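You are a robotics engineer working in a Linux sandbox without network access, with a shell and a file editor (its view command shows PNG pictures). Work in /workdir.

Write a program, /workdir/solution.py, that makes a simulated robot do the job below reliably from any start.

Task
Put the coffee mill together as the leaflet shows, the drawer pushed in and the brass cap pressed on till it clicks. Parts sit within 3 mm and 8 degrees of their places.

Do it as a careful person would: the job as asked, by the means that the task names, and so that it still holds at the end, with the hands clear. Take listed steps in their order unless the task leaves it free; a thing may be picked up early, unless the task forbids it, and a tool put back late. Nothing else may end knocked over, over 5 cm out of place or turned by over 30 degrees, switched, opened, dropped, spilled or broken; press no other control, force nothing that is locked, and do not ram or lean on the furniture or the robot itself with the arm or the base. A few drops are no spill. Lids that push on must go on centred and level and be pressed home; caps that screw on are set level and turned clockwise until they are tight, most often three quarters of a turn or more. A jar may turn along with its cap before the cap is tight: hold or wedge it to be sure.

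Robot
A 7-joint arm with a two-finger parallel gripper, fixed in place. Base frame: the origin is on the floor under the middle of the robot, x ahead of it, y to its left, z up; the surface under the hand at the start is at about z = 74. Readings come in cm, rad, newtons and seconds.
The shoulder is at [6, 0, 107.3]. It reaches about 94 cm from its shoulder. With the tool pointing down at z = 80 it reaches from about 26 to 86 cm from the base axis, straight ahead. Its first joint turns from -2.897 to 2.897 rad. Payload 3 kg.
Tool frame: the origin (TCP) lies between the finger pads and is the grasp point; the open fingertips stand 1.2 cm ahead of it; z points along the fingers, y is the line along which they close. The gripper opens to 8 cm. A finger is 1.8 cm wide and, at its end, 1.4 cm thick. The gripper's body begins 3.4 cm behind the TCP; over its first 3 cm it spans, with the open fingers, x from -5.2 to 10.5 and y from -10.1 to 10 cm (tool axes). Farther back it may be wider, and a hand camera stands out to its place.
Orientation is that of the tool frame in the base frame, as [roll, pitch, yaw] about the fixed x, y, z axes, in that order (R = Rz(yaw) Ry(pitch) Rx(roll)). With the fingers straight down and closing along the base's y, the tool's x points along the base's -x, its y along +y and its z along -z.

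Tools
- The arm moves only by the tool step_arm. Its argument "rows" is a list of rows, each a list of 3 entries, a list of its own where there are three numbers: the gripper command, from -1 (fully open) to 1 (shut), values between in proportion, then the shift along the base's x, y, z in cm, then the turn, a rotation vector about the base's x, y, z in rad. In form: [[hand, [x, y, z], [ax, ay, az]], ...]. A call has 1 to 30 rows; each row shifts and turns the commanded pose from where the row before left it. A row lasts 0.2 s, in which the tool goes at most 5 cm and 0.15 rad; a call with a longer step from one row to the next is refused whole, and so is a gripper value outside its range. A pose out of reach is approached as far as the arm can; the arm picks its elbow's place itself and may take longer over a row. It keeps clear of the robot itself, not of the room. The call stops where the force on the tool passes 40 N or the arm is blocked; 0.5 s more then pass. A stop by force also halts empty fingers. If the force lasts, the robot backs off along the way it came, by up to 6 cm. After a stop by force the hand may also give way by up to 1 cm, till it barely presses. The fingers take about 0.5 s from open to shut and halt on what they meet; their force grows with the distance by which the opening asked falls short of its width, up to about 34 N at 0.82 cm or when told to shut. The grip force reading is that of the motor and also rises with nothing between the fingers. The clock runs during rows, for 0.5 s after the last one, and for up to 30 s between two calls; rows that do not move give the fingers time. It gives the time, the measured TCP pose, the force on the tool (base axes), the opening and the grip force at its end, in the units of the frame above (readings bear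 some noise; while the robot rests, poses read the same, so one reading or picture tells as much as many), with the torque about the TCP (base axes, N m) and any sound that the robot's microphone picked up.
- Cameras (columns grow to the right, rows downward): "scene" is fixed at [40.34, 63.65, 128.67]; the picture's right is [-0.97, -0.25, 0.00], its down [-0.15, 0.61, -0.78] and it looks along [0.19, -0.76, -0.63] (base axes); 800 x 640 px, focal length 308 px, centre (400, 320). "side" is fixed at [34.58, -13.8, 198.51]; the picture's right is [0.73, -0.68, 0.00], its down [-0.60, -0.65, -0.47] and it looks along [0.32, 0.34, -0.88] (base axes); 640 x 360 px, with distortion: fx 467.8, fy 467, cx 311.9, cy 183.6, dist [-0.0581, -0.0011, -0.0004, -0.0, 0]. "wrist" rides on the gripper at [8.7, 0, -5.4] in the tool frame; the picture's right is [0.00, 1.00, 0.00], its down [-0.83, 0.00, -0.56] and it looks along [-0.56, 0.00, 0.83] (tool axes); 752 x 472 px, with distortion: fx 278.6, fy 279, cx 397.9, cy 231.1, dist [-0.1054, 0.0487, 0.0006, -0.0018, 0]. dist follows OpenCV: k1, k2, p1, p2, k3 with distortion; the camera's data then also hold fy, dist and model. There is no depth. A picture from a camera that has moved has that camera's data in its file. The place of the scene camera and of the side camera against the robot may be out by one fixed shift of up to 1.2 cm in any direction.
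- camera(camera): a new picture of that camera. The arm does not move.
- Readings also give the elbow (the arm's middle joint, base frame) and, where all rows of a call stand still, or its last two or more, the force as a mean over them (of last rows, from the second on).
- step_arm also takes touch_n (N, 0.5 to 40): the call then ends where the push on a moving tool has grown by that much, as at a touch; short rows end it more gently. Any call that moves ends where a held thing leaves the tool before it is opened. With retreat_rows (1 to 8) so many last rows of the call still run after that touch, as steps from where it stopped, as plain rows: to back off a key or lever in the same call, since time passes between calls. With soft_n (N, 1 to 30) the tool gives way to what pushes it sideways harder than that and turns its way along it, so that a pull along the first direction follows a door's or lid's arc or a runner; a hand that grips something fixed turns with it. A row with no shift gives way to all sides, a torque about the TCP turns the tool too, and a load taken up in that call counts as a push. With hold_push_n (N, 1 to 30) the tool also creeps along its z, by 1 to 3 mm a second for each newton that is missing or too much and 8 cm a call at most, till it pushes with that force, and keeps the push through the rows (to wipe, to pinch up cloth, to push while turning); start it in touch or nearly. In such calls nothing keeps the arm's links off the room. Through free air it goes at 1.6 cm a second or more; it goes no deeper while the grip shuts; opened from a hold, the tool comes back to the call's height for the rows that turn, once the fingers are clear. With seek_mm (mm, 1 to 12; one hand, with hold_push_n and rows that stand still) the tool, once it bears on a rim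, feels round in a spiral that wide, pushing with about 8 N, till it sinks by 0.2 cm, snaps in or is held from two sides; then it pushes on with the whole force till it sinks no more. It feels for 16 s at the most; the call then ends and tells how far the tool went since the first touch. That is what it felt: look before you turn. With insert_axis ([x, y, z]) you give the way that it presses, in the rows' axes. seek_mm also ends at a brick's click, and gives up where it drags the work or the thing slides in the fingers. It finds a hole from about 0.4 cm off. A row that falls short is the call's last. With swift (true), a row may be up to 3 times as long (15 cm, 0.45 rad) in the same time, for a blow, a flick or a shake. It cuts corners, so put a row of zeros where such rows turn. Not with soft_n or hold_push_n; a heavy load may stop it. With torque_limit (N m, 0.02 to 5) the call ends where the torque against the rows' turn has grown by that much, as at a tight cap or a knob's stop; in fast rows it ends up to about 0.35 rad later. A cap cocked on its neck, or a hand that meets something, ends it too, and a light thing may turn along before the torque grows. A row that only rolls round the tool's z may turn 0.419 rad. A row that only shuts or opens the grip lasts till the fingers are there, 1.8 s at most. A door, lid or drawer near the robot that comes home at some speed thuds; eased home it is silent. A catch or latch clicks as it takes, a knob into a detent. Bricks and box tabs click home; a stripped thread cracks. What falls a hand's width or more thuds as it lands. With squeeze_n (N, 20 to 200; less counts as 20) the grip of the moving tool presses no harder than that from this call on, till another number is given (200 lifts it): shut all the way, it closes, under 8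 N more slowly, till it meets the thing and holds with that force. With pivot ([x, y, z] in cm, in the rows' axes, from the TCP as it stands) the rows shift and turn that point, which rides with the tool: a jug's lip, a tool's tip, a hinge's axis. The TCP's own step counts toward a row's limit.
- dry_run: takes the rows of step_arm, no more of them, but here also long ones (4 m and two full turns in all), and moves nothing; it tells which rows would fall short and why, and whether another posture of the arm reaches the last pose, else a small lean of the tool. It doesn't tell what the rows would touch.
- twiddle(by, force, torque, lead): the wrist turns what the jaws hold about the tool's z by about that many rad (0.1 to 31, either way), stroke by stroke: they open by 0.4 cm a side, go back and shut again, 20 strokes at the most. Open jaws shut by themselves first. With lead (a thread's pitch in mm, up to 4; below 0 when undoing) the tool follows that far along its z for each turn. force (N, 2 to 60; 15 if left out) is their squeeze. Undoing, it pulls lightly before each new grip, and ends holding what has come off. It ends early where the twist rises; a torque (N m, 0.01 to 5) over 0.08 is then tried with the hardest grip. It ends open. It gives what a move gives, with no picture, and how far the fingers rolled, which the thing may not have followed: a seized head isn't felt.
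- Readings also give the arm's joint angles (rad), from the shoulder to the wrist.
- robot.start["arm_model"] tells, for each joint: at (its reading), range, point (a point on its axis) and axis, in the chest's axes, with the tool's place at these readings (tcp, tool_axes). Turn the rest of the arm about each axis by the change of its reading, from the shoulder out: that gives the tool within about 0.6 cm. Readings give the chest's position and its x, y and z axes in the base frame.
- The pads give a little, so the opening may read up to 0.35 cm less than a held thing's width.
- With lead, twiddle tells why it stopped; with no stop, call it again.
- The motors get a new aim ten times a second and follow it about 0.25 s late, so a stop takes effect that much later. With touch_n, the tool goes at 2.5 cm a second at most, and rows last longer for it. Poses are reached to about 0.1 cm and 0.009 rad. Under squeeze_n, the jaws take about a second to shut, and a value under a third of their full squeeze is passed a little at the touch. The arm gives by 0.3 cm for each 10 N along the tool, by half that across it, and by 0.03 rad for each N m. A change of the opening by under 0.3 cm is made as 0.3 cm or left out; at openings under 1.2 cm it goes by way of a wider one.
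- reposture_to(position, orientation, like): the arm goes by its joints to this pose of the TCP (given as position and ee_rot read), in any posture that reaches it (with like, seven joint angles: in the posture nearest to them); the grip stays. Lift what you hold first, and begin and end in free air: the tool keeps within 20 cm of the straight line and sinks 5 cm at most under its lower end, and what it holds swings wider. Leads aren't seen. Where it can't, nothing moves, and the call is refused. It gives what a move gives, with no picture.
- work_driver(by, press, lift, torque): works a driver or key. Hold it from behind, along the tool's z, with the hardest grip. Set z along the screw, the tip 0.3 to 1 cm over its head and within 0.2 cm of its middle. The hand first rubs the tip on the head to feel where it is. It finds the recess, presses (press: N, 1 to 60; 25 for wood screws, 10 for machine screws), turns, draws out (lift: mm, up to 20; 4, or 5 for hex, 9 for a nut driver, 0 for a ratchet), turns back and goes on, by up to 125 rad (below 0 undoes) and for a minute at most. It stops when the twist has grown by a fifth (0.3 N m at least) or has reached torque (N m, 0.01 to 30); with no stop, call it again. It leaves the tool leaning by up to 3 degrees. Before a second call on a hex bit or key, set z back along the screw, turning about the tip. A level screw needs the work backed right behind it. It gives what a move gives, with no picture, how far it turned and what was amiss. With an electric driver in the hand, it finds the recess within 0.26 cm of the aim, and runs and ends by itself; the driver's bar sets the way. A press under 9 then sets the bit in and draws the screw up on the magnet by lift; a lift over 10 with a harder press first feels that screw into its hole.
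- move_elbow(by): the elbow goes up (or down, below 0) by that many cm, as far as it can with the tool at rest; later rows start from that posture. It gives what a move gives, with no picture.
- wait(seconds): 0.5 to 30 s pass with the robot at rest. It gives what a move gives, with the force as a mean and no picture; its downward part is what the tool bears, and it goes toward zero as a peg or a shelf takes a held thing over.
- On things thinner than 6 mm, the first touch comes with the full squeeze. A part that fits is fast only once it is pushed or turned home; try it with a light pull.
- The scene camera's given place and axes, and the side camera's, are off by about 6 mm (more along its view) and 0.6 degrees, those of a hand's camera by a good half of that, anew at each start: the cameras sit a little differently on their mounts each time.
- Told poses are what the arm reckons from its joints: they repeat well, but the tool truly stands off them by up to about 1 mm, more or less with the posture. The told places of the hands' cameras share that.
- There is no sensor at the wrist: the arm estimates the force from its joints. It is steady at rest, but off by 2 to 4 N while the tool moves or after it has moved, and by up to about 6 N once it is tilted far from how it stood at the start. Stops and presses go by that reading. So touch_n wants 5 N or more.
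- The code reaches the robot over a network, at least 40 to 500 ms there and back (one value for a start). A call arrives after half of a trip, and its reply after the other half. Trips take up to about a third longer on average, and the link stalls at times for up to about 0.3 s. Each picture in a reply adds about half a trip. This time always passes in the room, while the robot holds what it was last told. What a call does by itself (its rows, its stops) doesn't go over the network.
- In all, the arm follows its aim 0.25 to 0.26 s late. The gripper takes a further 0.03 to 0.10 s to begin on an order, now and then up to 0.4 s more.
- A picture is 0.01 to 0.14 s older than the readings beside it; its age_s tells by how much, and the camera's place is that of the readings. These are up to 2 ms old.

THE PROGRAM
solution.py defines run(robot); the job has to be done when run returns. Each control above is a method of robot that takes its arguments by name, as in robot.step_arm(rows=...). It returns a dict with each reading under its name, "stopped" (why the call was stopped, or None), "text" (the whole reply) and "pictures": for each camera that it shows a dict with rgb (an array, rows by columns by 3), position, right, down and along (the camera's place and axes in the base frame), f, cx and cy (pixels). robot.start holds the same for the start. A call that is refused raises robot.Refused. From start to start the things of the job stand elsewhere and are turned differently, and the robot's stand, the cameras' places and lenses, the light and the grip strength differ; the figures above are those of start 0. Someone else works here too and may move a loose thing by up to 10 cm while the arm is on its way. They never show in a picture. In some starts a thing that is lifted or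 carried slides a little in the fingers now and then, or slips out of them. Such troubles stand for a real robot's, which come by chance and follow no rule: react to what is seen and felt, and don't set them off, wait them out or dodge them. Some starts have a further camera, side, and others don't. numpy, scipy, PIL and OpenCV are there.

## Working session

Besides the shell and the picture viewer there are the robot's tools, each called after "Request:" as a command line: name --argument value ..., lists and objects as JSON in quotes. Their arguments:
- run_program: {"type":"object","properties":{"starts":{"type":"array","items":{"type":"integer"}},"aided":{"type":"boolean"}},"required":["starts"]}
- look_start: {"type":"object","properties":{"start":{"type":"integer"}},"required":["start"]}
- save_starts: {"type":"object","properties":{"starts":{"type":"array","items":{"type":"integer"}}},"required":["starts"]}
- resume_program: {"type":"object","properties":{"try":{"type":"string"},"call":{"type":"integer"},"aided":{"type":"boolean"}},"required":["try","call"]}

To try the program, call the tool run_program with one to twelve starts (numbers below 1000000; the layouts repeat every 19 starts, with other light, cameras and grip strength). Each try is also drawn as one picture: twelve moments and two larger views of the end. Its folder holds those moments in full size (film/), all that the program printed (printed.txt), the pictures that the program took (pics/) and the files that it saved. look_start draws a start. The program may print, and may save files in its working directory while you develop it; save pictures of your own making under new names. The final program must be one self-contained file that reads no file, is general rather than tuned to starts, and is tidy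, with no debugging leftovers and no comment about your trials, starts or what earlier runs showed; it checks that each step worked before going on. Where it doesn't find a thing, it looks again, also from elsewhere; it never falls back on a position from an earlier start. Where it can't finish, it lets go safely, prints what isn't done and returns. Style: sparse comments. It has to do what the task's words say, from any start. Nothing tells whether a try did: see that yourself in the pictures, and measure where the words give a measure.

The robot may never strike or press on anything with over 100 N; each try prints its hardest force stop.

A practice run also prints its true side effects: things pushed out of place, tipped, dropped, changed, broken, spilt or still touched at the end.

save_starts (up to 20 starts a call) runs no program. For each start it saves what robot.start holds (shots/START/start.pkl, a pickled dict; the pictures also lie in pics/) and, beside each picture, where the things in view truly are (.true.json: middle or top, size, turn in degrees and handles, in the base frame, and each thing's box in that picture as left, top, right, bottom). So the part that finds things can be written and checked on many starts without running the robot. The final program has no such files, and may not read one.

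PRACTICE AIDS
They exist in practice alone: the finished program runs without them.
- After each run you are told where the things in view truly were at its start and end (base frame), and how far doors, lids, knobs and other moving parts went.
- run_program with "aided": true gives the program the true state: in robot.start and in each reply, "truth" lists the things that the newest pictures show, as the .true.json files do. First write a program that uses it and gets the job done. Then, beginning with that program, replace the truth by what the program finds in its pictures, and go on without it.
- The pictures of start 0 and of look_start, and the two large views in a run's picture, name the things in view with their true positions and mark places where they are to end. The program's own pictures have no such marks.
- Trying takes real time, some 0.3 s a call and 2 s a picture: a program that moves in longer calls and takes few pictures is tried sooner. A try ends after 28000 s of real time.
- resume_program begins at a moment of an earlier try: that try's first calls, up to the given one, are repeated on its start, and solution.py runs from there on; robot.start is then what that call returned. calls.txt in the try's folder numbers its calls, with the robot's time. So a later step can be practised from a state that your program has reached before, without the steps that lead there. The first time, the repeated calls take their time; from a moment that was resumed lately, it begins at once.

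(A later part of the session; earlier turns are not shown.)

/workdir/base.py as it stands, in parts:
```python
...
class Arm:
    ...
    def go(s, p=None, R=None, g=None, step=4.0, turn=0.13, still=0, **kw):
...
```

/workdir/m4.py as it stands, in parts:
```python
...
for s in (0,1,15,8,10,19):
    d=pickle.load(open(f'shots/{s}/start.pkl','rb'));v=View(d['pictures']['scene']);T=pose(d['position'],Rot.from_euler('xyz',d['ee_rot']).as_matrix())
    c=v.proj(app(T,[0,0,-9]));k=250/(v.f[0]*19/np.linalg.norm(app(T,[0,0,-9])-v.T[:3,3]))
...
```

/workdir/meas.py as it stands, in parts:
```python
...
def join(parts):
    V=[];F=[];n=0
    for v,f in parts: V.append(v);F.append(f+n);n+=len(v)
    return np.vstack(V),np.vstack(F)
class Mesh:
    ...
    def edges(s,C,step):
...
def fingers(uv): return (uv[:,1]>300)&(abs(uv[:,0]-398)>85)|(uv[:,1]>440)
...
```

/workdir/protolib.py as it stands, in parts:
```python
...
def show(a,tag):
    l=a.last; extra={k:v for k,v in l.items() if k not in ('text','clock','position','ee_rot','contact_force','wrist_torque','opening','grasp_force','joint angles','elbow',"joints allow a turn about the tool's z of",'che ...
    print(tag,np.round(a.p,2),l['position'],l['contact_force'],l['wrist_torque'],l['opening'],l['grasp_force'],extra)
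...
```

View /workdir/v/a.png

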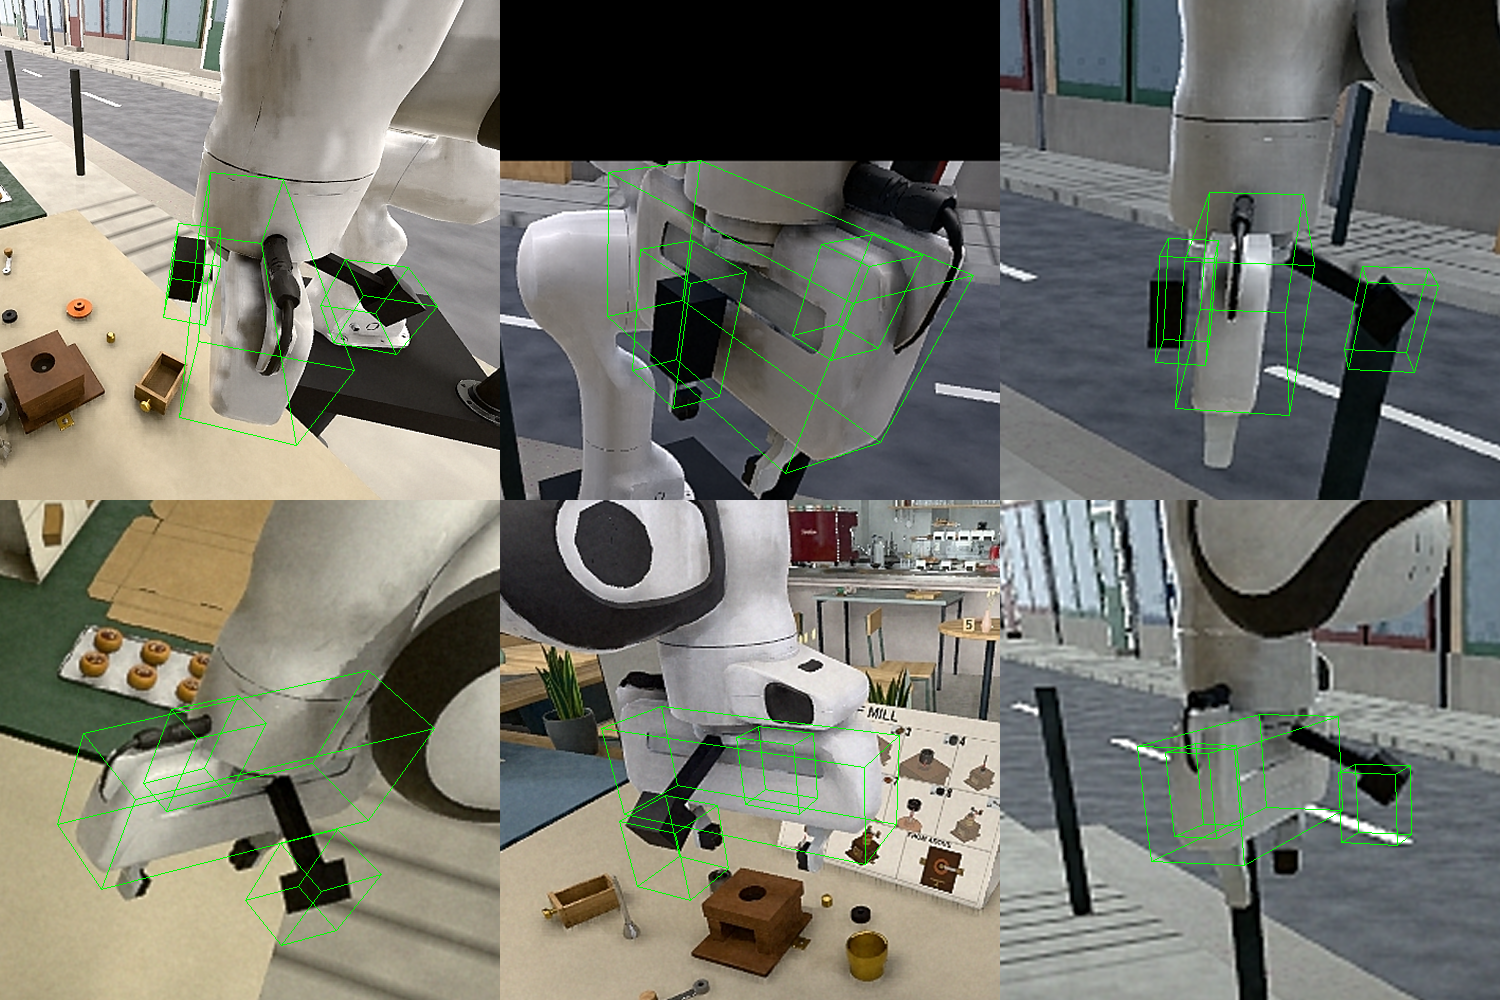

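View /workdir/v/b.png

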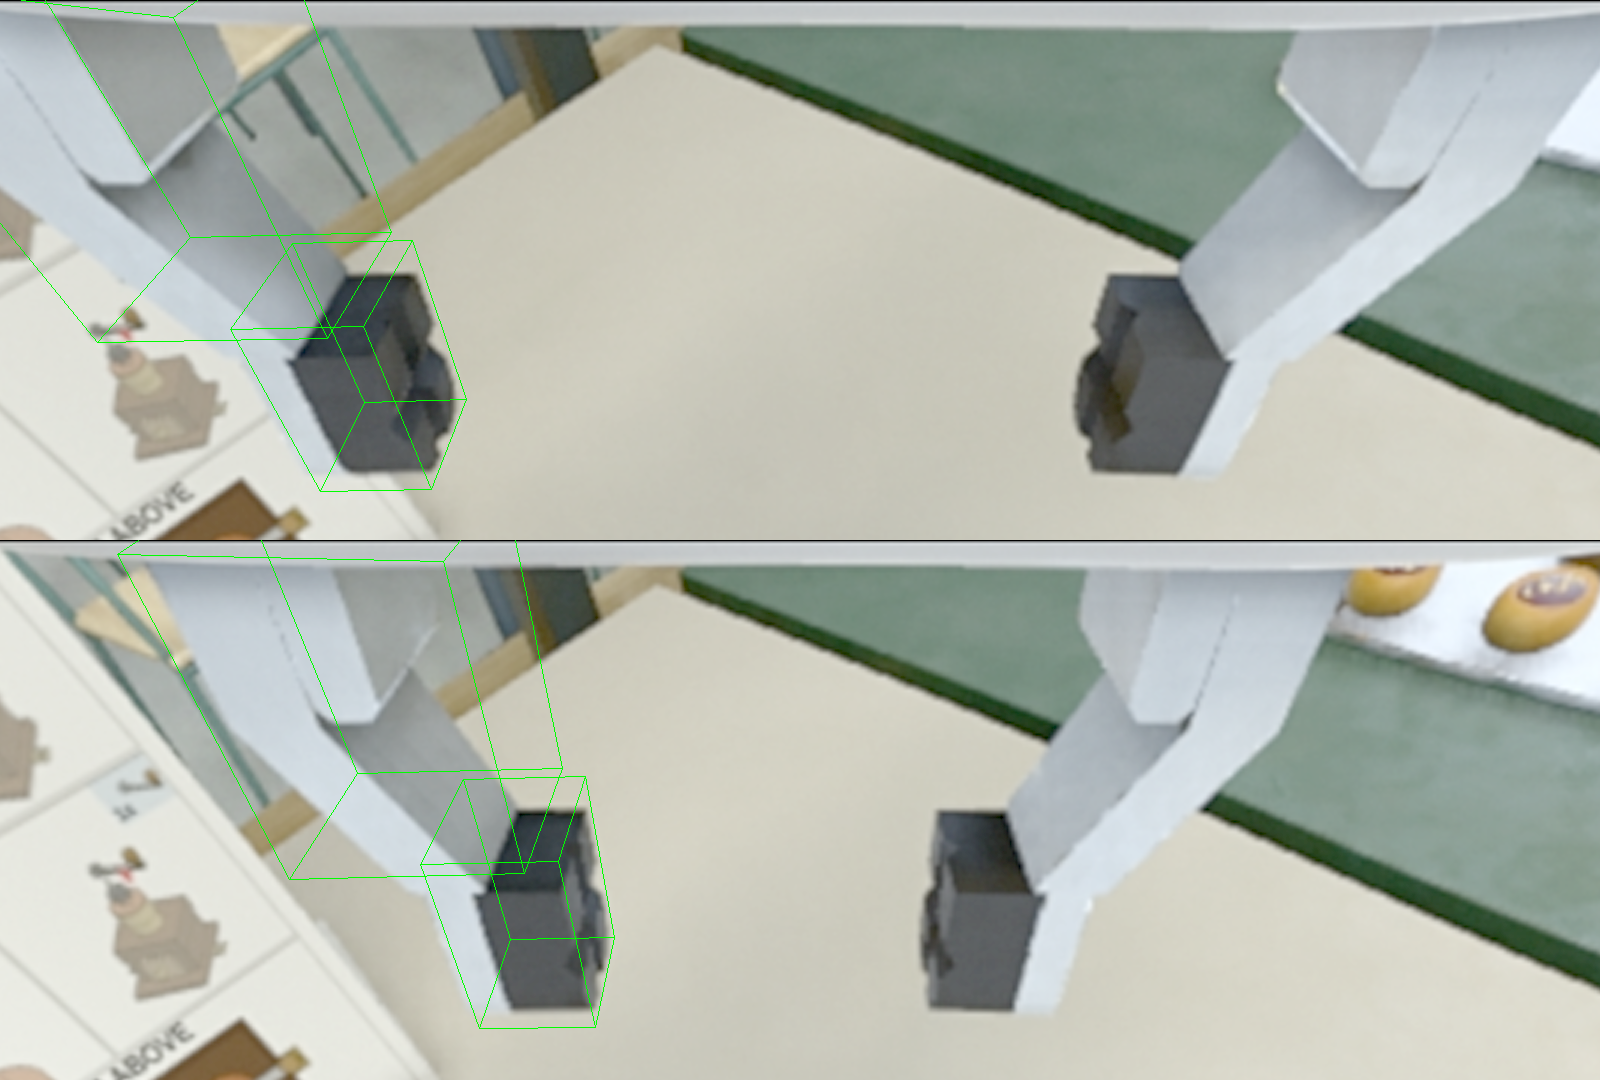

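```bash
cd /workdir; mkdir -p src; cat > src/1_geometry.py <<'E'
"""Assembles the coffee mill: drawer, ring burr, shaft, hopper, cover, collar, crank, cap.

Things are found by fitting their shapes to the wrist camera's pictures. Lengths are in cm,
poses are 4x4 matrices. The mill's frame lies on the table under its socket, x toward its back.
"""
import itertools

import cv2
import numpy as np
from numpy.linalg import inv, norm
from scipy.spatial import ConvexHull, cKDTree
from scipy.spatial.transform import Rotation

TABLE = 74.0
UP = np.array([0.0, 0.0, 1.0])
QUARTER = np.pi / 2


# Geometry

def shift(x=0.0, y=0.0, z=0.0):
    pose = np.eye(4)
    pose[:3, 3] = x, y, z
    return pose


def turn(x=0.0, y=0.0, z=0.0):
    pose = np.eye(4)
    pose[:3, :3] = cv2.Rodrigues(np.array([x, y, z], float))[0]
    return pose


def twist(six):
    return shift(*six[:3]) @ turn(*six[3:])


def apply(pose, points):
    return np.asarray(points) @ pose[:3, :3].T + pose[:3, 3]


def unit(vectors):
    return vectors / np.maximum(norm(vectors, axis=-1, keepdims=True), 1e-12)


def wrap(angle):
    return (angle + np.pi) % (2 * np.pi) - np.pi


def heading(vector):
    return np.arctan2(vector[1], vector[0])


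def rotvec(pose):
    return Rotation.from_matrix(pose[:3, :3]).as_rotvec()


def swing(a, b):
    """The rotation vector that takes the unit vector a to b by the shortest way."""
    axis = np.cross(a, b)
    return unit(axis) * np.arctan2(norm(axis), a @ b)


def tilt(pose):
    return np.arccos(np.clip(pose[2, 2], -1, 1))


def grid(xs, ys, z=0.0):
    x, y = np.meshgrid(xs, ys, indexing="ij")
    return np.stack([x, y, np.full(x.shape, z)], -1)


# Shapes

def lathe(profile, pose=np.eye(4), sides=40):
    profile = np.array(profile, float)
    angles = np.arange(sides) * 2 * np.pi / sides
    radius, height = profile[:, :1], profile[:, 1:]
    points = np.stack([radius * np.cos(angles), radius * np.sin(angles), height + 0 * angles], -1)
    a = np.arange((len(profile) - 1) * sides)
    b = a - a % sides + (a + 1) % sides
    faces = np.r_[np.c_[a, b, b + sides], np.c_[a, b + sides, a + sides]]
    return apply(pose, points.reshape(-1, 3)), faces


def hull(points):
    solid = ConvexHull(points)
    faces = solid.simplices.copy()
    a, b, c = solid.points[faces].swapaxes(0, 1)
    inward = (np.cross(b - a, c - a) * solid.equations[:, :3]).sum(1) < 0
    faces[inward] = faces[inward, ::-1]
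    return solid.points, faces


def corners(xs, ys, zs):
    return np.array(list(itertools.product(xs, ys, zs)), float)


def block(xs, ys, zs, bevel=0.0):
    points = corners(xs, ys, zs)
    if bevel:
        inward = np.sign(points.mean(0) - points) * bevel
        points = np.vstack([points + inward * (1 - axis) for axis in np.eye(3)])
    return hull(points)


class Shape:
    """A triangle mesh made of pieces: (mesh, material, whether its creases show)."""

    def __init__(self, *pieces, spacing=0.35):
        points, faces, materials, sharp = np.zeros((0, 3)), [], [], []
        for (vertices, triangles), material, creased in pieces:
            vertices, same = np.unique(vertices.round(5) + 0.0, axis=0, return_inverse=True)
            faces.append(same.ravel()[triangles] + len(points))
            points = np.vstack([points, vertices])
            materials += [material] * len(triangles)
            sharp += [creased] * len(triangles)
        faces = np.vstack(faces)
        a, b, c = points[faces].swapaxes(0, 1)
        normals = np.cross(b - a, c - a)
        area = norm(normals, axis=1) / 2
        real = area > 1e-9
        faces, area = faces[real], area[real]
        self.points, self.triangles, self.normals = points, points[faces], unit(normals[real])
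        self.middle = (points.min(0) + points.max(0)) / 2
        self.radius = norm(points - self.middle, axis=1).max()

        sides = {}
        for index, face in enumerate(faces):
            for pair in itertools.combinations(sorted(face), 2):
                sides.setdefault(pair, []).append(index)
        self.edges = points[np.array(list(sides))]
        self.sides = np.array([(both[0], both[-1]) for both in sides.values()])
        bent = self.normals[self.sides].prod(1).sum(1) < 0.85
        self.creases = bent & np.array(sharp)[real][self.sides[:, 0]]

        chance = np.random.default_rng(0)
        picked = chance.choice(len(faces), max(300, int(area.sum() / spacing**2)), p=area / area.sum())
        weights = chance.dirichlet(np.ones(3), len(picked))
        self.skin = (self.triangles[picked] * weights[..., None]).sum(1)
        self.skin_normals = self.normals[picked]
        self.skin_materials = np.array(materials)[real][picked]
        self.cloud = np.vstack([self.skin, points, self._along(self.edges[bent], spacing)[0]])

    @staticmethod
    def _along(edges, step):
        vectors = edges[:, 1] - edges[:, 0]
        ends = np.cumsum(norm(vectors, axis=1))
        at = np.arange(step / 2, ends[-1], step)
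        which = np.searchsorted(ends, at)
        tangents = unit(vectors[which])
        return edges[which, 1] - tangents * (ends[which] - at)[:, None], tangents

    def _facing(self, eye):
        return ((eye - self.triangles[:, 0]) * self.normals).sum(1) > 0

    def hides(self, eye, points):
        rays = points - eye
        near = norm(np.cross(unit(rays), self.middle - eye), axis=1) < self.radius
        if near.any():
            a, b, c = (self.triangles[self._facing(eye)] - eye).swapaxes(0, 1)
            u, v, w = (rays[near] @ np.cross(p, q).T for p, q in ((a, b), (b, c), (c, a)))
            before = (a * np.cross(b, c)).sum(1) > 0.998 * (u + v + w)
            near[near] = ((u <= 0) & (v <= 0) & (w <= 0) & before).any(1)
        return near

    def outline(self, eye, step):
        """Points and tangents on the silhouettes and creases seen from eye."""
        first, second = self._facing(eye)[self.sides].T
        points, tangents = self._along(self.edges[(first != second) | (self.creases & first)], step)
        seen = ~self.hides(eye, points)
        return points[seen], tangents[seen]


def bore(radius, top, pose=np.eye(4), sides=40):
    """The mouth of a hole, as a disc just proud of the face that it is in."""
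    return lathe([(radius, top - 0.15), (radius, top + 0.002), (0, top + 0.002)], pose, sides), "", True


MILL = Shape(
    (block((-5.0, 5.6), (-5.6, 5.6), (5.22, 7.6)), "walnut", True),
    (block((-4.98, 5.2), (2.93, 5.2), (1.0, 5.4)), "walnut", False),
    (block((-4.98, 5.2), (-5.2, -2.93), (1.0, 5.4)), "walnut", False),
    (block((4.0, 5.21), (-5.0, 5.0), (0.8, 5.4)), "walnut", False),
    (block((-8.47, 6.4), (-6.4, 6.4), (0.0, 1.0), 0.17), "walnut", False),
    (block((-1.2, 1.2), (-8.9, 8.9), (0.0, 0.25)), "brass", False),
    bore(2.04, 7.6),
)
DRAWER = Shape(
    (block((-0.7, 0.0), (-3.0, 3.0), (0.0, 4.05), 0.08), "oak", False),
    (block((-0.3, 8.74), (-2.79, 2.79), (0.0, 3.79)), "oak", True),
    (block((-0.3, 8.27), (-2.31, 2.31), (3.6, 3.792)), "oak", True),
    (lathe([(0.35, 0.5), (0.35, 1.76), (0.87, 1.76), (0.87, 2.3), (0.77, 2.4), (0, 2.4)],
           shift(z=2.15) @ turn(y=-QUARTER), 24), "brass", False),
)
RING = Shape(
    (lathe([(0, 0), (1.9, 0), (2.0, 0.08), (2.0, 2.5), (0, 2.5)]), "iron", False),
    (lathe([(1.8, 2.4), (2.0, 2.6), (0, 2.6)]), "iron", True),
    bore(1.42, 2.6),
)
SHAFT = Shape(
    (lathe([(0, 0), (1.22, 0), (1.22, 0.3), (0.6, 2.4), (0.4, 2.4), (0.4, 8.8), (0.35, 8.8),
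            (0.35, 9.8), (0.28, 9.8), (0.28, 10.87), (0.17, 11.0), (0, 11.0)], sides=24), "steel", False),
)
HOPPER = Shape(
    (lathe([(2.07, 0), (2.48, 0), (2.48, 1.85), (2.8, 2.8), (2.97, 4.6), (2.72, 4.6), (2.07, 1.9),
            (2.07, 0)]), "brass", False),
)
COVER = Shape(
    (lathe([(0, 0), (2.4, 0), (2.4, 0.6), (2.95, 0.6), (2.95, 1.0), (0, 1.0)]), "copper", False),
    (lathe([(1.2, 0.8), (1.2, 2.1), (0, 2.1)]), "copper", True),
    bore(0.55, 2.1),
)
COLLAR = Shape((lathe([(0, 0), (1.6, 0), (1.6, 1.2), (0, 1.2)]), "black", False))
CRANK = Shape(
    (lathe([(0, 0), (1.0, 0), (1.0, 1.02), (0, 1.02)], sides=32), "steel", True),
    (block((0.5, 7.5), (-0.57, 0.57), (0.1, 0.37)), "steel", False),
    (lathe([(0.49, 0.3), (1.04, 1.7), (1.08, 2.7), (0.88, 3.02), (0, 3.02)], shift(6.8), 32), "beech", False),
    bore(0.405, 1.02, turn(z=QUARTER), 6),
)
CAP = Shape((lathe([(0, 0), (0.9, 0), (0.9, 1.39), (0.49, 1.81), (0, 1.81)], sides=32), "brass", True))
FINGER = Shape(
    (block((-0.9, 0.9), (0.0, 1.5), (-0.7, 1.2)), "", True),
    (hull(np.r_[corners((-0.9, 0.9), (0.8, 1.7), [-0.5]), corners((-1.2, 1.2), (0.3, 2.8), [-3.8])]), "", True),
)
PALM = Shape((block((-2.0, 2.0), (-10.3, 10.3), (-10.0, -3.2)), "", True))

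E
cat > src/2_arm.py <<'E'

# The arm

class Dropped(Exception):
    """The held part has left the fingers."""


class Failed(Exception):
    """A step did not work."""


def pointing(yaw, lean=0.0):
    """Fingers down with the camera looking along yaw; lean raises the camera's side."""
    return turn(z=yaw) @ turn(y=np.pi + lean)


class Arm:
    def __init__(self, robot):
        self.robot = robot
        self.reading = robot.start
        self.grip = -1.0
        self.holding = False
        self.heard = []
        model = robot.start["arm_model"]
        points = np.array(model["point"] + [model["tcp"]]) + robot.start["chest position"]
        self.shoulder = points[1]
        self.upper, self.fore = norm(points[3] - points[1]), norm(points[5] - points[3])
        self.hand_length = (points[7] - points[5]) @ model["axis"][6]
        self.hand_offset = norm(np.cross(points[7] - points[5], model["axis"][6]))
        self.roll_range = model["range"][6]

    @property
    def pose(self):
        pose = shift(*self.reading["position"])
        pose[:3, :3] = Rotation.from_euler("xyz", self.reading["ee_rot"]).as_matrix()
        return pose

    @property
    def opening(self):
        return self.reading["opening"]

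    @property
    def force(self):
        return np.array(self.reading.get("mean force", self.reading["contact_force"]))

    def bearing(self, point):
        return heading(point[:2] - self.shoulder[:2])

    def posture(self, pose):
        """Elbow, wrist, wrist bend and last joint's angle with the elbow up."""
        along = pose[:3, 2]
        flange = pose[:3, 3] - self.hand_length * along
        wrist = flange - self.hand_offset * unit(flange - self.shoulder)
        for _ in range(5):
            span = wrist - self.shoulder
            length, out = norm(span), unit(span)
            ahead = min((length**2 + self.upper**2 - self.fore**2) / (2 * length), self.upper)
            elbow = self.shoulder + ahead * out + np.sqrt(self.upper**2 - ahead**2) * unit(UP - out[2] * out)
            forearm = unit(wrist - elbow)
            side = unit(forearm - (forearm @ along) * along)
            side *= np.sign(np.cross(side, along) @ np.cross(UP, out)) or 1
            wrist = flange - self.hand_offset * side
        bend = np.arctan2(forearm @ side, forearm @ along)
        return elbow, wrist, bend, np.arctan2(side @ pose[:3, 1], -side @ pose[:3, 0])

    def strain(self, pose):
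        """Near 0 where the arm is at ease, 1 or more where it cannot go."""
        _, wrist, bend, roll = self.posture(pose)
        span = norm(wrist - self.shoulder)
        spare_roll = np.ptp(self.roll_range) / 2 - abs(wrap(roll - np.mean(self.roll_range)))
        spares = ((self.upper + self.fore - span) / 5, (span - 27) / 5,
                  (bend - 0.2) / 0.3, (spare_roll - 0.2) / 0.5)
        return max(0.0, 1 - min(spares))

    def _rows(self, rows, **options):
        for first in range(0, len(rows), 30):
            self.reading = self.robot.step_arm(rows=rows[first:first + 30], **options)
            stopped = self.reading["stopped"]
            if self.reading.get("heard"):
                self.heard.append(str(self.reading["heard"]))
            if self.holding and (self.opening < 0.2 or "left the tool" in (stopped or "")):
                self.holding = False
                raise Dropped
            if stopped:
                return False
        return True

    def _split(self, pose):
        """The tool's lean as a rotation vector, and its yaw, counted the way the wrist can turn."""
        lean = swing(-UP, pose[:3, 2])
        yaw = heading(-(turn(*-lean) @ pose)[:3, 0])
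        easiest = self.bearing(pose[:3, 3]) - np.mean(self.roll_range)
        return np.r_[pose[:3, 3], lean, easiest + wrap(yaw - easiest)]

    def path(self, start, goal, step=3.5, spin=0.12):
        a, b = self._split(start), self._split(goal)
        count = int(np.ceil(max(1, norm((b - a)[:3]) / step, norm((b - a)[3:]) / spin)))
        while True:
            poses = [twist(v[:6]) @ pointing(v[6]) for v in np.linspace(a, b, count + 1)]
            if all(norm(rotvec(q @ inv(p))) < 0.145 for p, q in zip(poses, poses[1:])):
                return poses[1:]
            count += 1

    def move(self, *goals, step=3.5, spin=0.12, rest=0, **options):
        """Goes through the poses in straight lines; False if something stopped the tool."""
        poses = [self.pose]
        for goal in goals:
            poses += self.path(poses[-1], goal, step, spin)
        rows = [[self.grip, (b - a)[:3, 3].tolist(), rotvec(b @ inv(a)).tolist()]
                for a, b in zip(poses, poses[1:])]
        return self._rows(rows + self._still(rest), **options)

    def _still(self, count):
        return [[self.grip, [0, 0, 0], [0, 0, 0]]] * count

    def settle(self, goal):
        """Takes out the error that a longer move leaves."""
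        for _ in range(3):
            if norm((goal - self.pose)[:3, 3]) < 0.035 and norm(rotvec(goal @ inv(self.pose))) < 0.005:
                break
            self.move(goal, step=1.0)

    def open(self, width):
        self.holding = False
        self.grip = float(np.clip(1 - width / 4, -1, 1))
        self._rows(self._still(2))

    def shut(self):
        self.grip = 1.0
        self._rows(self._still(3))

E
cat > src/3_vision.py <<'E'

# Pictures

def sample(image, pixels, mode=cv2.INTER_LINEAR):
    flat = pixels.reshape(-1, pixels.shape[-2], 2).astype(np.float32)
    return cv2.remap(image, flat, None, mode).reshape(pixels.shape[:-1] + image.shape[2:])


def blur(image, sigma):
    return cv2.GaussianBlur(image.astype(np.float32), (0, 0), sigma)


def peaks(scores, points, apart, count):
    """The best of the points, no two of them closer than apart."""
    scores, points = scores.ravel().copy(), points.reshape(-1, 3)
    for _ in range(count):
        best = scores.argmax()
        if scores[best] <= 0:
            return
        yield scores[best], points[best]
        scores[norm(points - points[best], axis=1) < apart] = 0


class View:
    def __init__(self, picture, mount=np.eye(4), tool=None, opening=0.0):
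        self.image = blur(picture["rgb"], 0.6)
        self.size = np.array(self.image.shape[1::-1])
        self.focal = np.array([picture["f"], picture.get("fy", picture["f"])])
        self.centre = np.array([picture["cx"], picture["cy"]])
        self.distortion = picture.get("dist", np.zeros(5))
        self.told = shift(*picture["position"])
        axes = np.array([picture["right"], picture["down"], picture["along"]]).T
        self.told[:3, :3] = Rotation.from_matrix(axes).as_matrix()
        self.pose = self.told @ mount
        self.tool = tool
        self.hand = [] if tool is None else [(PALM, tool)] + [
            (FINGER, tool @ turn(z=side) @ shift(y=opening / 2)) for side in (0, np.pi)]

    @property
    def eye(self):
        return self.pose[:3, 3]

    def project(self, points, correction=np.eye(4)):
        local = apply(inv(self.pose @ correction), points)
        x, y = np.moveaxis(local[..., :2] / np.maximum(local[..., 2:], 1e-3), -1, 0).clip(-3, 3)
        k1, k2, p1, p2, k3 = self.distortion
        r = x * x + y * y
        gain = 1 + r * (k1 + r * (k2 + r * k3))
        bent = [x * gain + 2 * p1 * x * y + p2 * (r + 2 * x * x),
                y * gain + 2 * p2 * x * y + p1 * (r + 2 * y * y)]
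        return np.stack(bent, -1) * self.focal + self.centre

    def sees(self, points, others):
        pixels = self.project(points)
        seen = ((pixels > 4) & (pixels < self.size - 5)).all(1)
        for shape, pose in self.hand + others:
            back = inv(pose)
            seen &= ~shape.hides(apply(back, self.eye), apply(back, points))
        return seen

    def outline(self, shape, pose, others, spacing=2.5):
        """A shape's visible edge points, in its own frame, and their normals in the picture."""
        eye = apply(inv(pose), self.eye)
        points, tangents = shape.outline(eye, spacing * norm(eye - shape.middle) / self.focal[0])
        seen = self.sees(apply(pose, points), others)
        points, tangents = points[seen], tangents[seen]
        along = unit(self.project(apply(pose, points + 0.01 * tangents)) - self.project(apply(pose, points)))
        return points, along[:, ::-1] * [1, -1]

    def edges_near(self, pixels, normals, reach):
        """Offset along each normal to the likeliest edge, and that edge's contrast."""
        steps = np.arange(-reach - 1, reach + 1.01, 0.25)
        profile = sample(self.image, pixels[:, None] + normals[:, None] * steps[:, None], cv2.INTER_CUBIC)
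        slope = norm(profile[:, 4:] - profile[:, :-4], axis=2) / np.sqrt(3)
        before, here, after, steps = slope[:, :-2], slope[:, 1:-1], slope[:, 2:], steps[3:-3]
        merit = ((here >= before) & (here > after)) * np.sqrt(here) * np.exp(-0.8 * (steps / reach)**2)
        best = np.arange(len(pixels)), merit.argmax(1)
        fine = 0.125 * (before - after)[best] / np.minimum((before - 2 * here + after)[best], -1e-6)
        return steps[best[1]] + fine.clip(-0.25, 0.25), here[best] * (merit[best] > 0)


def fit(shape, pose, views, spread, others=(), frame=None, reaches=(4, 2.5, 1.5)):
    """Moves a shape until its edges lie on the pictures' edges.

    spread is how far each of x, y, z and the three turns may be off, in frame; six more
    numbers free the camera's mounting too. Gives the pose and the mounting's correction.
    """
    frame = shift(*apply(pose, shape.middle)) if frame is None else frame
    local = inv(frame) @ pose
    spread = np.r_[spread, np.zeros(12 - len(spread))]
    axes = np.diag(spread)[spread > 0]

    def unpack(x):
        numbers = x @ axes
        return frame @ twist(numbers[:6]) @ local, twist(numbers[6:])

    def misses(x):
        moved, correction = unpack(x)
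        return np.concatenate([((view.project(apply(moved, points), correction) - found) * normals).sum(1)
                               for view, points, normals, found in matches])

    x = np.zeros(len(axes))
    for reach in reaches:
        moved, correction = unpack(x)
        matches, trust = [], []
        for view in views:
            points, normals = view.outline(shape, moved, list(others))
            if len(points):
                pixels = view.project(apply(moved, points), correction)
                offset, contrast = view.edges_near(pixels, normals, reach)
                matches.append((view, points, normals, pixels + normals * offset[:, None]))
                trust.append(np.clip((contrast - 2) / 10, 0, 1))
        if not matches:
            break
        jacobian = np.array([misses(x + nudge) for nudge in 1e-3 * np.eye(len(x))]).T
        jacobian = (jacobian - misses(x)[:, None]) / 1e-3
        for scale in (0.6, 0.4, 0.25, 0.25):
            miss = misses(x)
            weighted = jacobian.T * np.concatenate(trust) / (1 + (miss / (scale * reach))**2)
            x = x - np.linalg.solve(weighted @ jacobian + np.eye(len(x)), weighted @ miss + x)
    return unpack(x)


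def agreement(shape, pose, views, others=(), within=1.0):
    """The share of a shape's visible edges that the pictures show."""
    hits = [np.zeros(5)]
    for view in views:
        points, normals = view.outline(shape, pose, list(others))
        if len(points):
            offset, contrast = view.edges_near(view.project(apply(pose, points)), normals, 3 * within)
            hits.append((abs(offset) < within) & (contrast > 3))
    return np.concatenate(hits).mean()


def mill_candidates(view):
    """Places where a brown top with a dark socket stands on a light table."""
    points = grid(np.arange(-50, 100, 0.5), np.arange(-100, 100, 0.5), TABLE + 7.6)
    red, green, blue = np.moveaxis(np.log(sample(view.image, view.project(points)) + 6), -1, 0)
    brown = (red - green > 0.15) & (red - green < 0.9) & (red - blue > 0.25) & (green < 4.9)

    def around(image, inner, outer):
        offsets = np.arange(-outer, outer + 0.1, 0.5)
        radius = np.hypot(*np.meshgrid(offsets, offsets))
        kernel = (radius >= inner) & (radius <= outer)
        return cv2.filter2D(image.astype(np.float32), -1, kernel / kernel.sum())

    socket = np.clip(around(red, 2.5, 4.5) - around(red, 0, 1.5), 0, 2)
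    table = around((green > 4.4) & ~brown, 12, 16)
    within_reach = abs(norm(points[..., :2], axis=-1) - 62) < 30
    scores = around(brown, 2.5, 5)**3 * socket * table * within_reach
    return [(score, point - 7.6 * UP) for score, point in peaks(scores, points, 8, 3)]

E
cat > dev.py <<'E'


# ---- development wrapper ----
import pickle as _pickle, time as _time, sys as _sys, traceback as _tb
class _Rec:
    def __init__(s, robot):
        s._r = robot; s.Refused = robot.Refused; s.start = robot.start; s.log = [('start', {}, s._pack(robot.start), '')]
    def _pack(s, r):
        r = dict(r); r['pictures'] = {k: dict(p, rgb=cv2.imencode('.png', p['rgb'])[1]) for k, p in r.get('pictures', {}).items()}
        return r
    def __getattr__(s, name):
        def call(**kw):
            r = getattr(s._r, name)(**kw)
            f = _sys._getframe(1); where = []
            while f and f.f_code.co_name != 'run':
                where.append(f.f_code.co_name); f = f.f_back
            s.log.append((name, kw, s._pack(r), '<'.join(where)))
            return r
        return call
_run = run
def note(*a):
    _rec.log.append(('note', a, {}, ''))
def run(robot):
    global _rec
    _rec = _Rec(robot); t = _time.process_time()
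    try:
        _run(_rec)
    except Exception:
        print(_tb.format_exc())
    finally:
        print('cpu %.0f' % (_time.process_time() - t))
        _pickle.dump(_rec.log, open('log.pkl', 'wb'))
E
cat > t1.py <<'E'
import pickle,time
t=time.time()
exec(''.join(open(f'src/{f}.py').read() for f in('1_geometry','2_arm','3_vision')))
print(time.time()-t)
np.set_printoptions(precision=2,suppress=True,linewidth=200)
for s in range(20):
    d=pickle.load(open(f'shots/{s}/start.pkl','rb'))
    print(s,' | '.join(k+' '+' '.join(f'{sc:.2f}@{p[0]:.0f},{p[1]:.0f}' for sc,p in mill_candidates(View(pic))[:2]) for k,pic in d['pictures'].items()))
class R: start=d
a=Arm(R);print(a.upper,a.fore,a.hand_length,a.hand_offset)
L=dict(pickle.load(open('runs/004_start5/log.pkl','rb')))
for k,r in list(L.items())[:30:2]:
    a.reading=r['last'];e,w,b,ro=a.posture(a.pose);print(k,round(b,2),round(ro,2),round(norm(w-a.shoulder),1),round(a.strain(a.pose),2),r['last']['joint angles'])
E
python3 t1.py
```

```text
0.33122754096984863
0 scene 1.31@60,34 0.18@54,39 | wrist 1.09@60,33 0.15@51,36 | side 1.17@61,34 0.09@60,26
1 scene 1.26@46,48 0.07@50,56 | wrist 1.11@46,48 0.25@38,44 | side 1.17@46,48 0.14@38,51
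2 scene 1.23@62,-9 0.15@58,1 | wrist 0.12@50,-14 0.10@56,12 | side 0.61@61,-10 0.30@54,-18
3 scene 0.87@61,-25 0.49@53,-27 | wrist 1.19@61,-24 0.18@54,-20 | side 0.84@60,-26 0.61@52,-30
4 scene 0.78@70,-18 0.43@62,-11 | wrist 0.72@71,-20 0.58@64,-16 | side 0.91@71,-18 0.67@64,-21
5 scene 1.21@60,-10 0.45@52,-12 | wrist 1.33@61,-8 0.09@54,-12 | side 0.38@64,-4 0.11@66,14
6 scene 0.97@56,-22 0.16@58,4 | wrist 0.85@47,-26 0.81@56,-24 | side 0.63@58,-28 0.30@63,4
7 scene 0.98@60,-16 0.43@52,-18 | wrist 0.89@62,-15 0.20@54,-11 | side 0.54@62,-10 0.17@60,8
8 scene 1.19@46,48 0.15@40,52 | wrist 1.00@46,47 0.12@42,40 | side 0.78@46,50 0.13@22,71
9 scene 0.99@56,37 0.20@48,41 | wrist 0.02@69,31 0.02@52,26 | side 0.79@56,37 0.37@54,28
10 scene 1.00@64,-7 0.64@55,-10 | wrist 1.02@61,-9 0.46@53,-10 | side 0.20@62,60 0.18@66,-36
11 scene 1.46@57,32 0.08@52,38 | wrist 1.23@56,31 0.44@48,32 | side 1.37@56,32 0.18@36,42
12 scene 0.77@56,12 0.45@48,6 | wrist 1.42@56,10 0.11@53,3 | side 0.98@57,8 0.17@54,1
13 scene 1.31@62,-20 0.20@66,3 | wrist 1.09@60,-19 0.47@52,-16 | side 0.83@63,-20 0.82@54,-21
14 scene 1.19@58,10 0.29@18,-46 | wrist 1.16@56,11 0.25@78,-8 | side 0.78@57,11 0.30@50,16
15 scene 1.19@57,37 0.16@51,42 | wrist 1.01@56,37 0.75@52,30 | side 1.02@58,38 0.16@52,43
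16 scene 1.04@56,37 0.15@48,41 | wrist 0.91@56,37 0.46@51,31 | side 0.91@56,38 0.14@46,40
17 scene 1.20@60,-10 0.18@58,70 | wrist 1.06@60,-8 0.42@53,-4 | side 0.68@61,-11 0.13@58,-20
18 scene 0.95@20,62 0.09@26,58 | wrist 0.06@10,55 0.06@4,71 | side 0.99@20,62 0.11@15,56
19 scene 1.10@60,34 0.14@52,36 | wrist 0.43@56,26 0.04@80,38 | side 0.61@61,36 0.13@57,42
32.65529206728979 39.275816987046866 20.70262900000001 8.793962845653208
mill_0_0 0.92 -0.2 44.1 0.0 [-0.005, 0.138, -0.192, 2.3, 0.04, 0.707, -0.227]
mill_0_-0.4 1.54 -0.14 58.0 0.0 [0.026, 0.475, -0.215, 1.74, 0.026, 1.33, -0.195]
mill_1.57_0.45 1.24 -2.22 53.8 0.0 [-0.302, 0.435, -0.166, 1.909, 0.538, 1.084, -2.353]
mill_2.6_0 0.99 -2.8 50.9 0.0 [-0.152, 0.312, -0.056, 2.046, 0.021, 0.784, -2.815]
mill_0.5_0 0.99 -0.76 43.8 0.0 [0.012, 0.052, -0.271, 2.313, 0.021, 0.777, -0.773]
mill_-1.57_0.45 1.01 2.0 47.3 1.24 [0.283, 0.284, -0.199, 2.173, -0.559, 0.81, 2.075]
mill_-2.1_0 0.98 1.97 49.0 1.18 [0.098, 0.267, -0.23, 2.119, 0.089, 0.768, 1.911]
drawer_1.57_0 0.59 -1.52 23.8 1.63 [0.473, -0.209, -0.506, 2.953, -0.279, 0.387, -1.337]
drawer_0_-0.35 1.05 0.07 33.2 0.0 [0.124, -0.01, -0.033, 2.665, 0.04, 0.836, 0.063]
ring_0_0 0.9 -0.12 38.7 0.0 [0.862, 0.377, -0.96, 2.47, 0.424, 0.742, -0.457]
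ring_-1.57_0 0.68 1.06 35.3 0.0 [0.81, 0.307, -0.949, 2.543, 0.881, 0.646, 0.672]
shaft_0_0 1.22 0.16 51.4 0.0 [0.983, 0.501, -0.866, 2.004, 0.457, 1.093, -0.136]
shaft_-1.57_0 0.88 1.53 46.6 0.3 [1.176, 0.522, -1.07, 2.149, 0.918, 0.922, 1.103]
shaft_0_0.3 0.76 0.22 42.4 0.0 [1.127, 0.288, -0.904, 2.344, 0.386, 0.588, -0.059]
hopper_1.57_0 1.14 -1.41 62.4 0.0 [0.475, 0.817, -0.562, 1.511, 0.206, 0.927, -1.628]
```

```bash
cd /workdir; sed -i 's/(bend - 0.2) \/ 0.3/(bend - 0.45) \/ 0.3/; s/(span - 27) \/ 5/(span - 24) \/ 6/' src/2_arm.py; cat > exp1.py <<'E'
def run(robot):
    arm=Arm(robot); mount=np.eye(4)
    def look(): return View(robot.camera(camera='wrist')['pictures']['wrist'],mount,arm.pose,arm.opening)
    _,p=mill_candidates(View(robot.start['pictures']['scene']))[0]
    b=arm.bearing(p)
    arm.move(shift(*p)@shift(z=28)@pointing(b),rest=1)
    v=look(); _,p=mill_candidates(v)[0]
    Ts=sorted((shift(*p)@turn(z=a) for a in np.arange(0,6.28,.1)),key=lambda T:-agreement(MILL,T,[v],within=2.5))[:6]
    Ts=[fit(MILL,T,[v],(1,1,.3,0,0,.1),reaches=(6,4,2))[0] for T in Ts]
    sc=[agreement(MILL,T,[v]) for T in Ts]; M=Ts[int(np.argmax(sc))]; p=M[:3,3]*[1,1,0]+TABLE*UP; M[2,3]=TABLE
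    views=[v]
    for yaw,back,z in ((-1.4,-4,26),(-1.4,2,16),(0,2,15),(1.5,2,16),(1.5,-4,26),(2.95,0,22)):
        arm.move(shift(*p)@turn(z=b+yaw)@shift(-back,0,z)@pointing(0),rest=1); views.append(look())
    M,mount=fit(MILL,M,views,(1,1,.03,0,0,.1,.4,.4,.4,.01,.01,.01),reaches=(9,6,4,2.5,1.5))
    for v in views: v.pose=v.told@mount
    print(np.round(sc,2),M[:3,3].round(2),round(np.degrees(heading(M[:,0])),2),mount[:3,3].round(3),rotvec(mount).round(4),[round(float(agreement(MILL,M,[v])),2) for v in views])
    note('mill',M,mount)
    for y in (24,-24):
        T=M@shift(-8,y,26); arm.move(shift(*T[:3,3])@pointing(heading(M[:,0])),rest=1); look()
E
cat src/1_* src/2_* src/3_* exp1.py dev.py > solution.py
```

```text
(no output)
```

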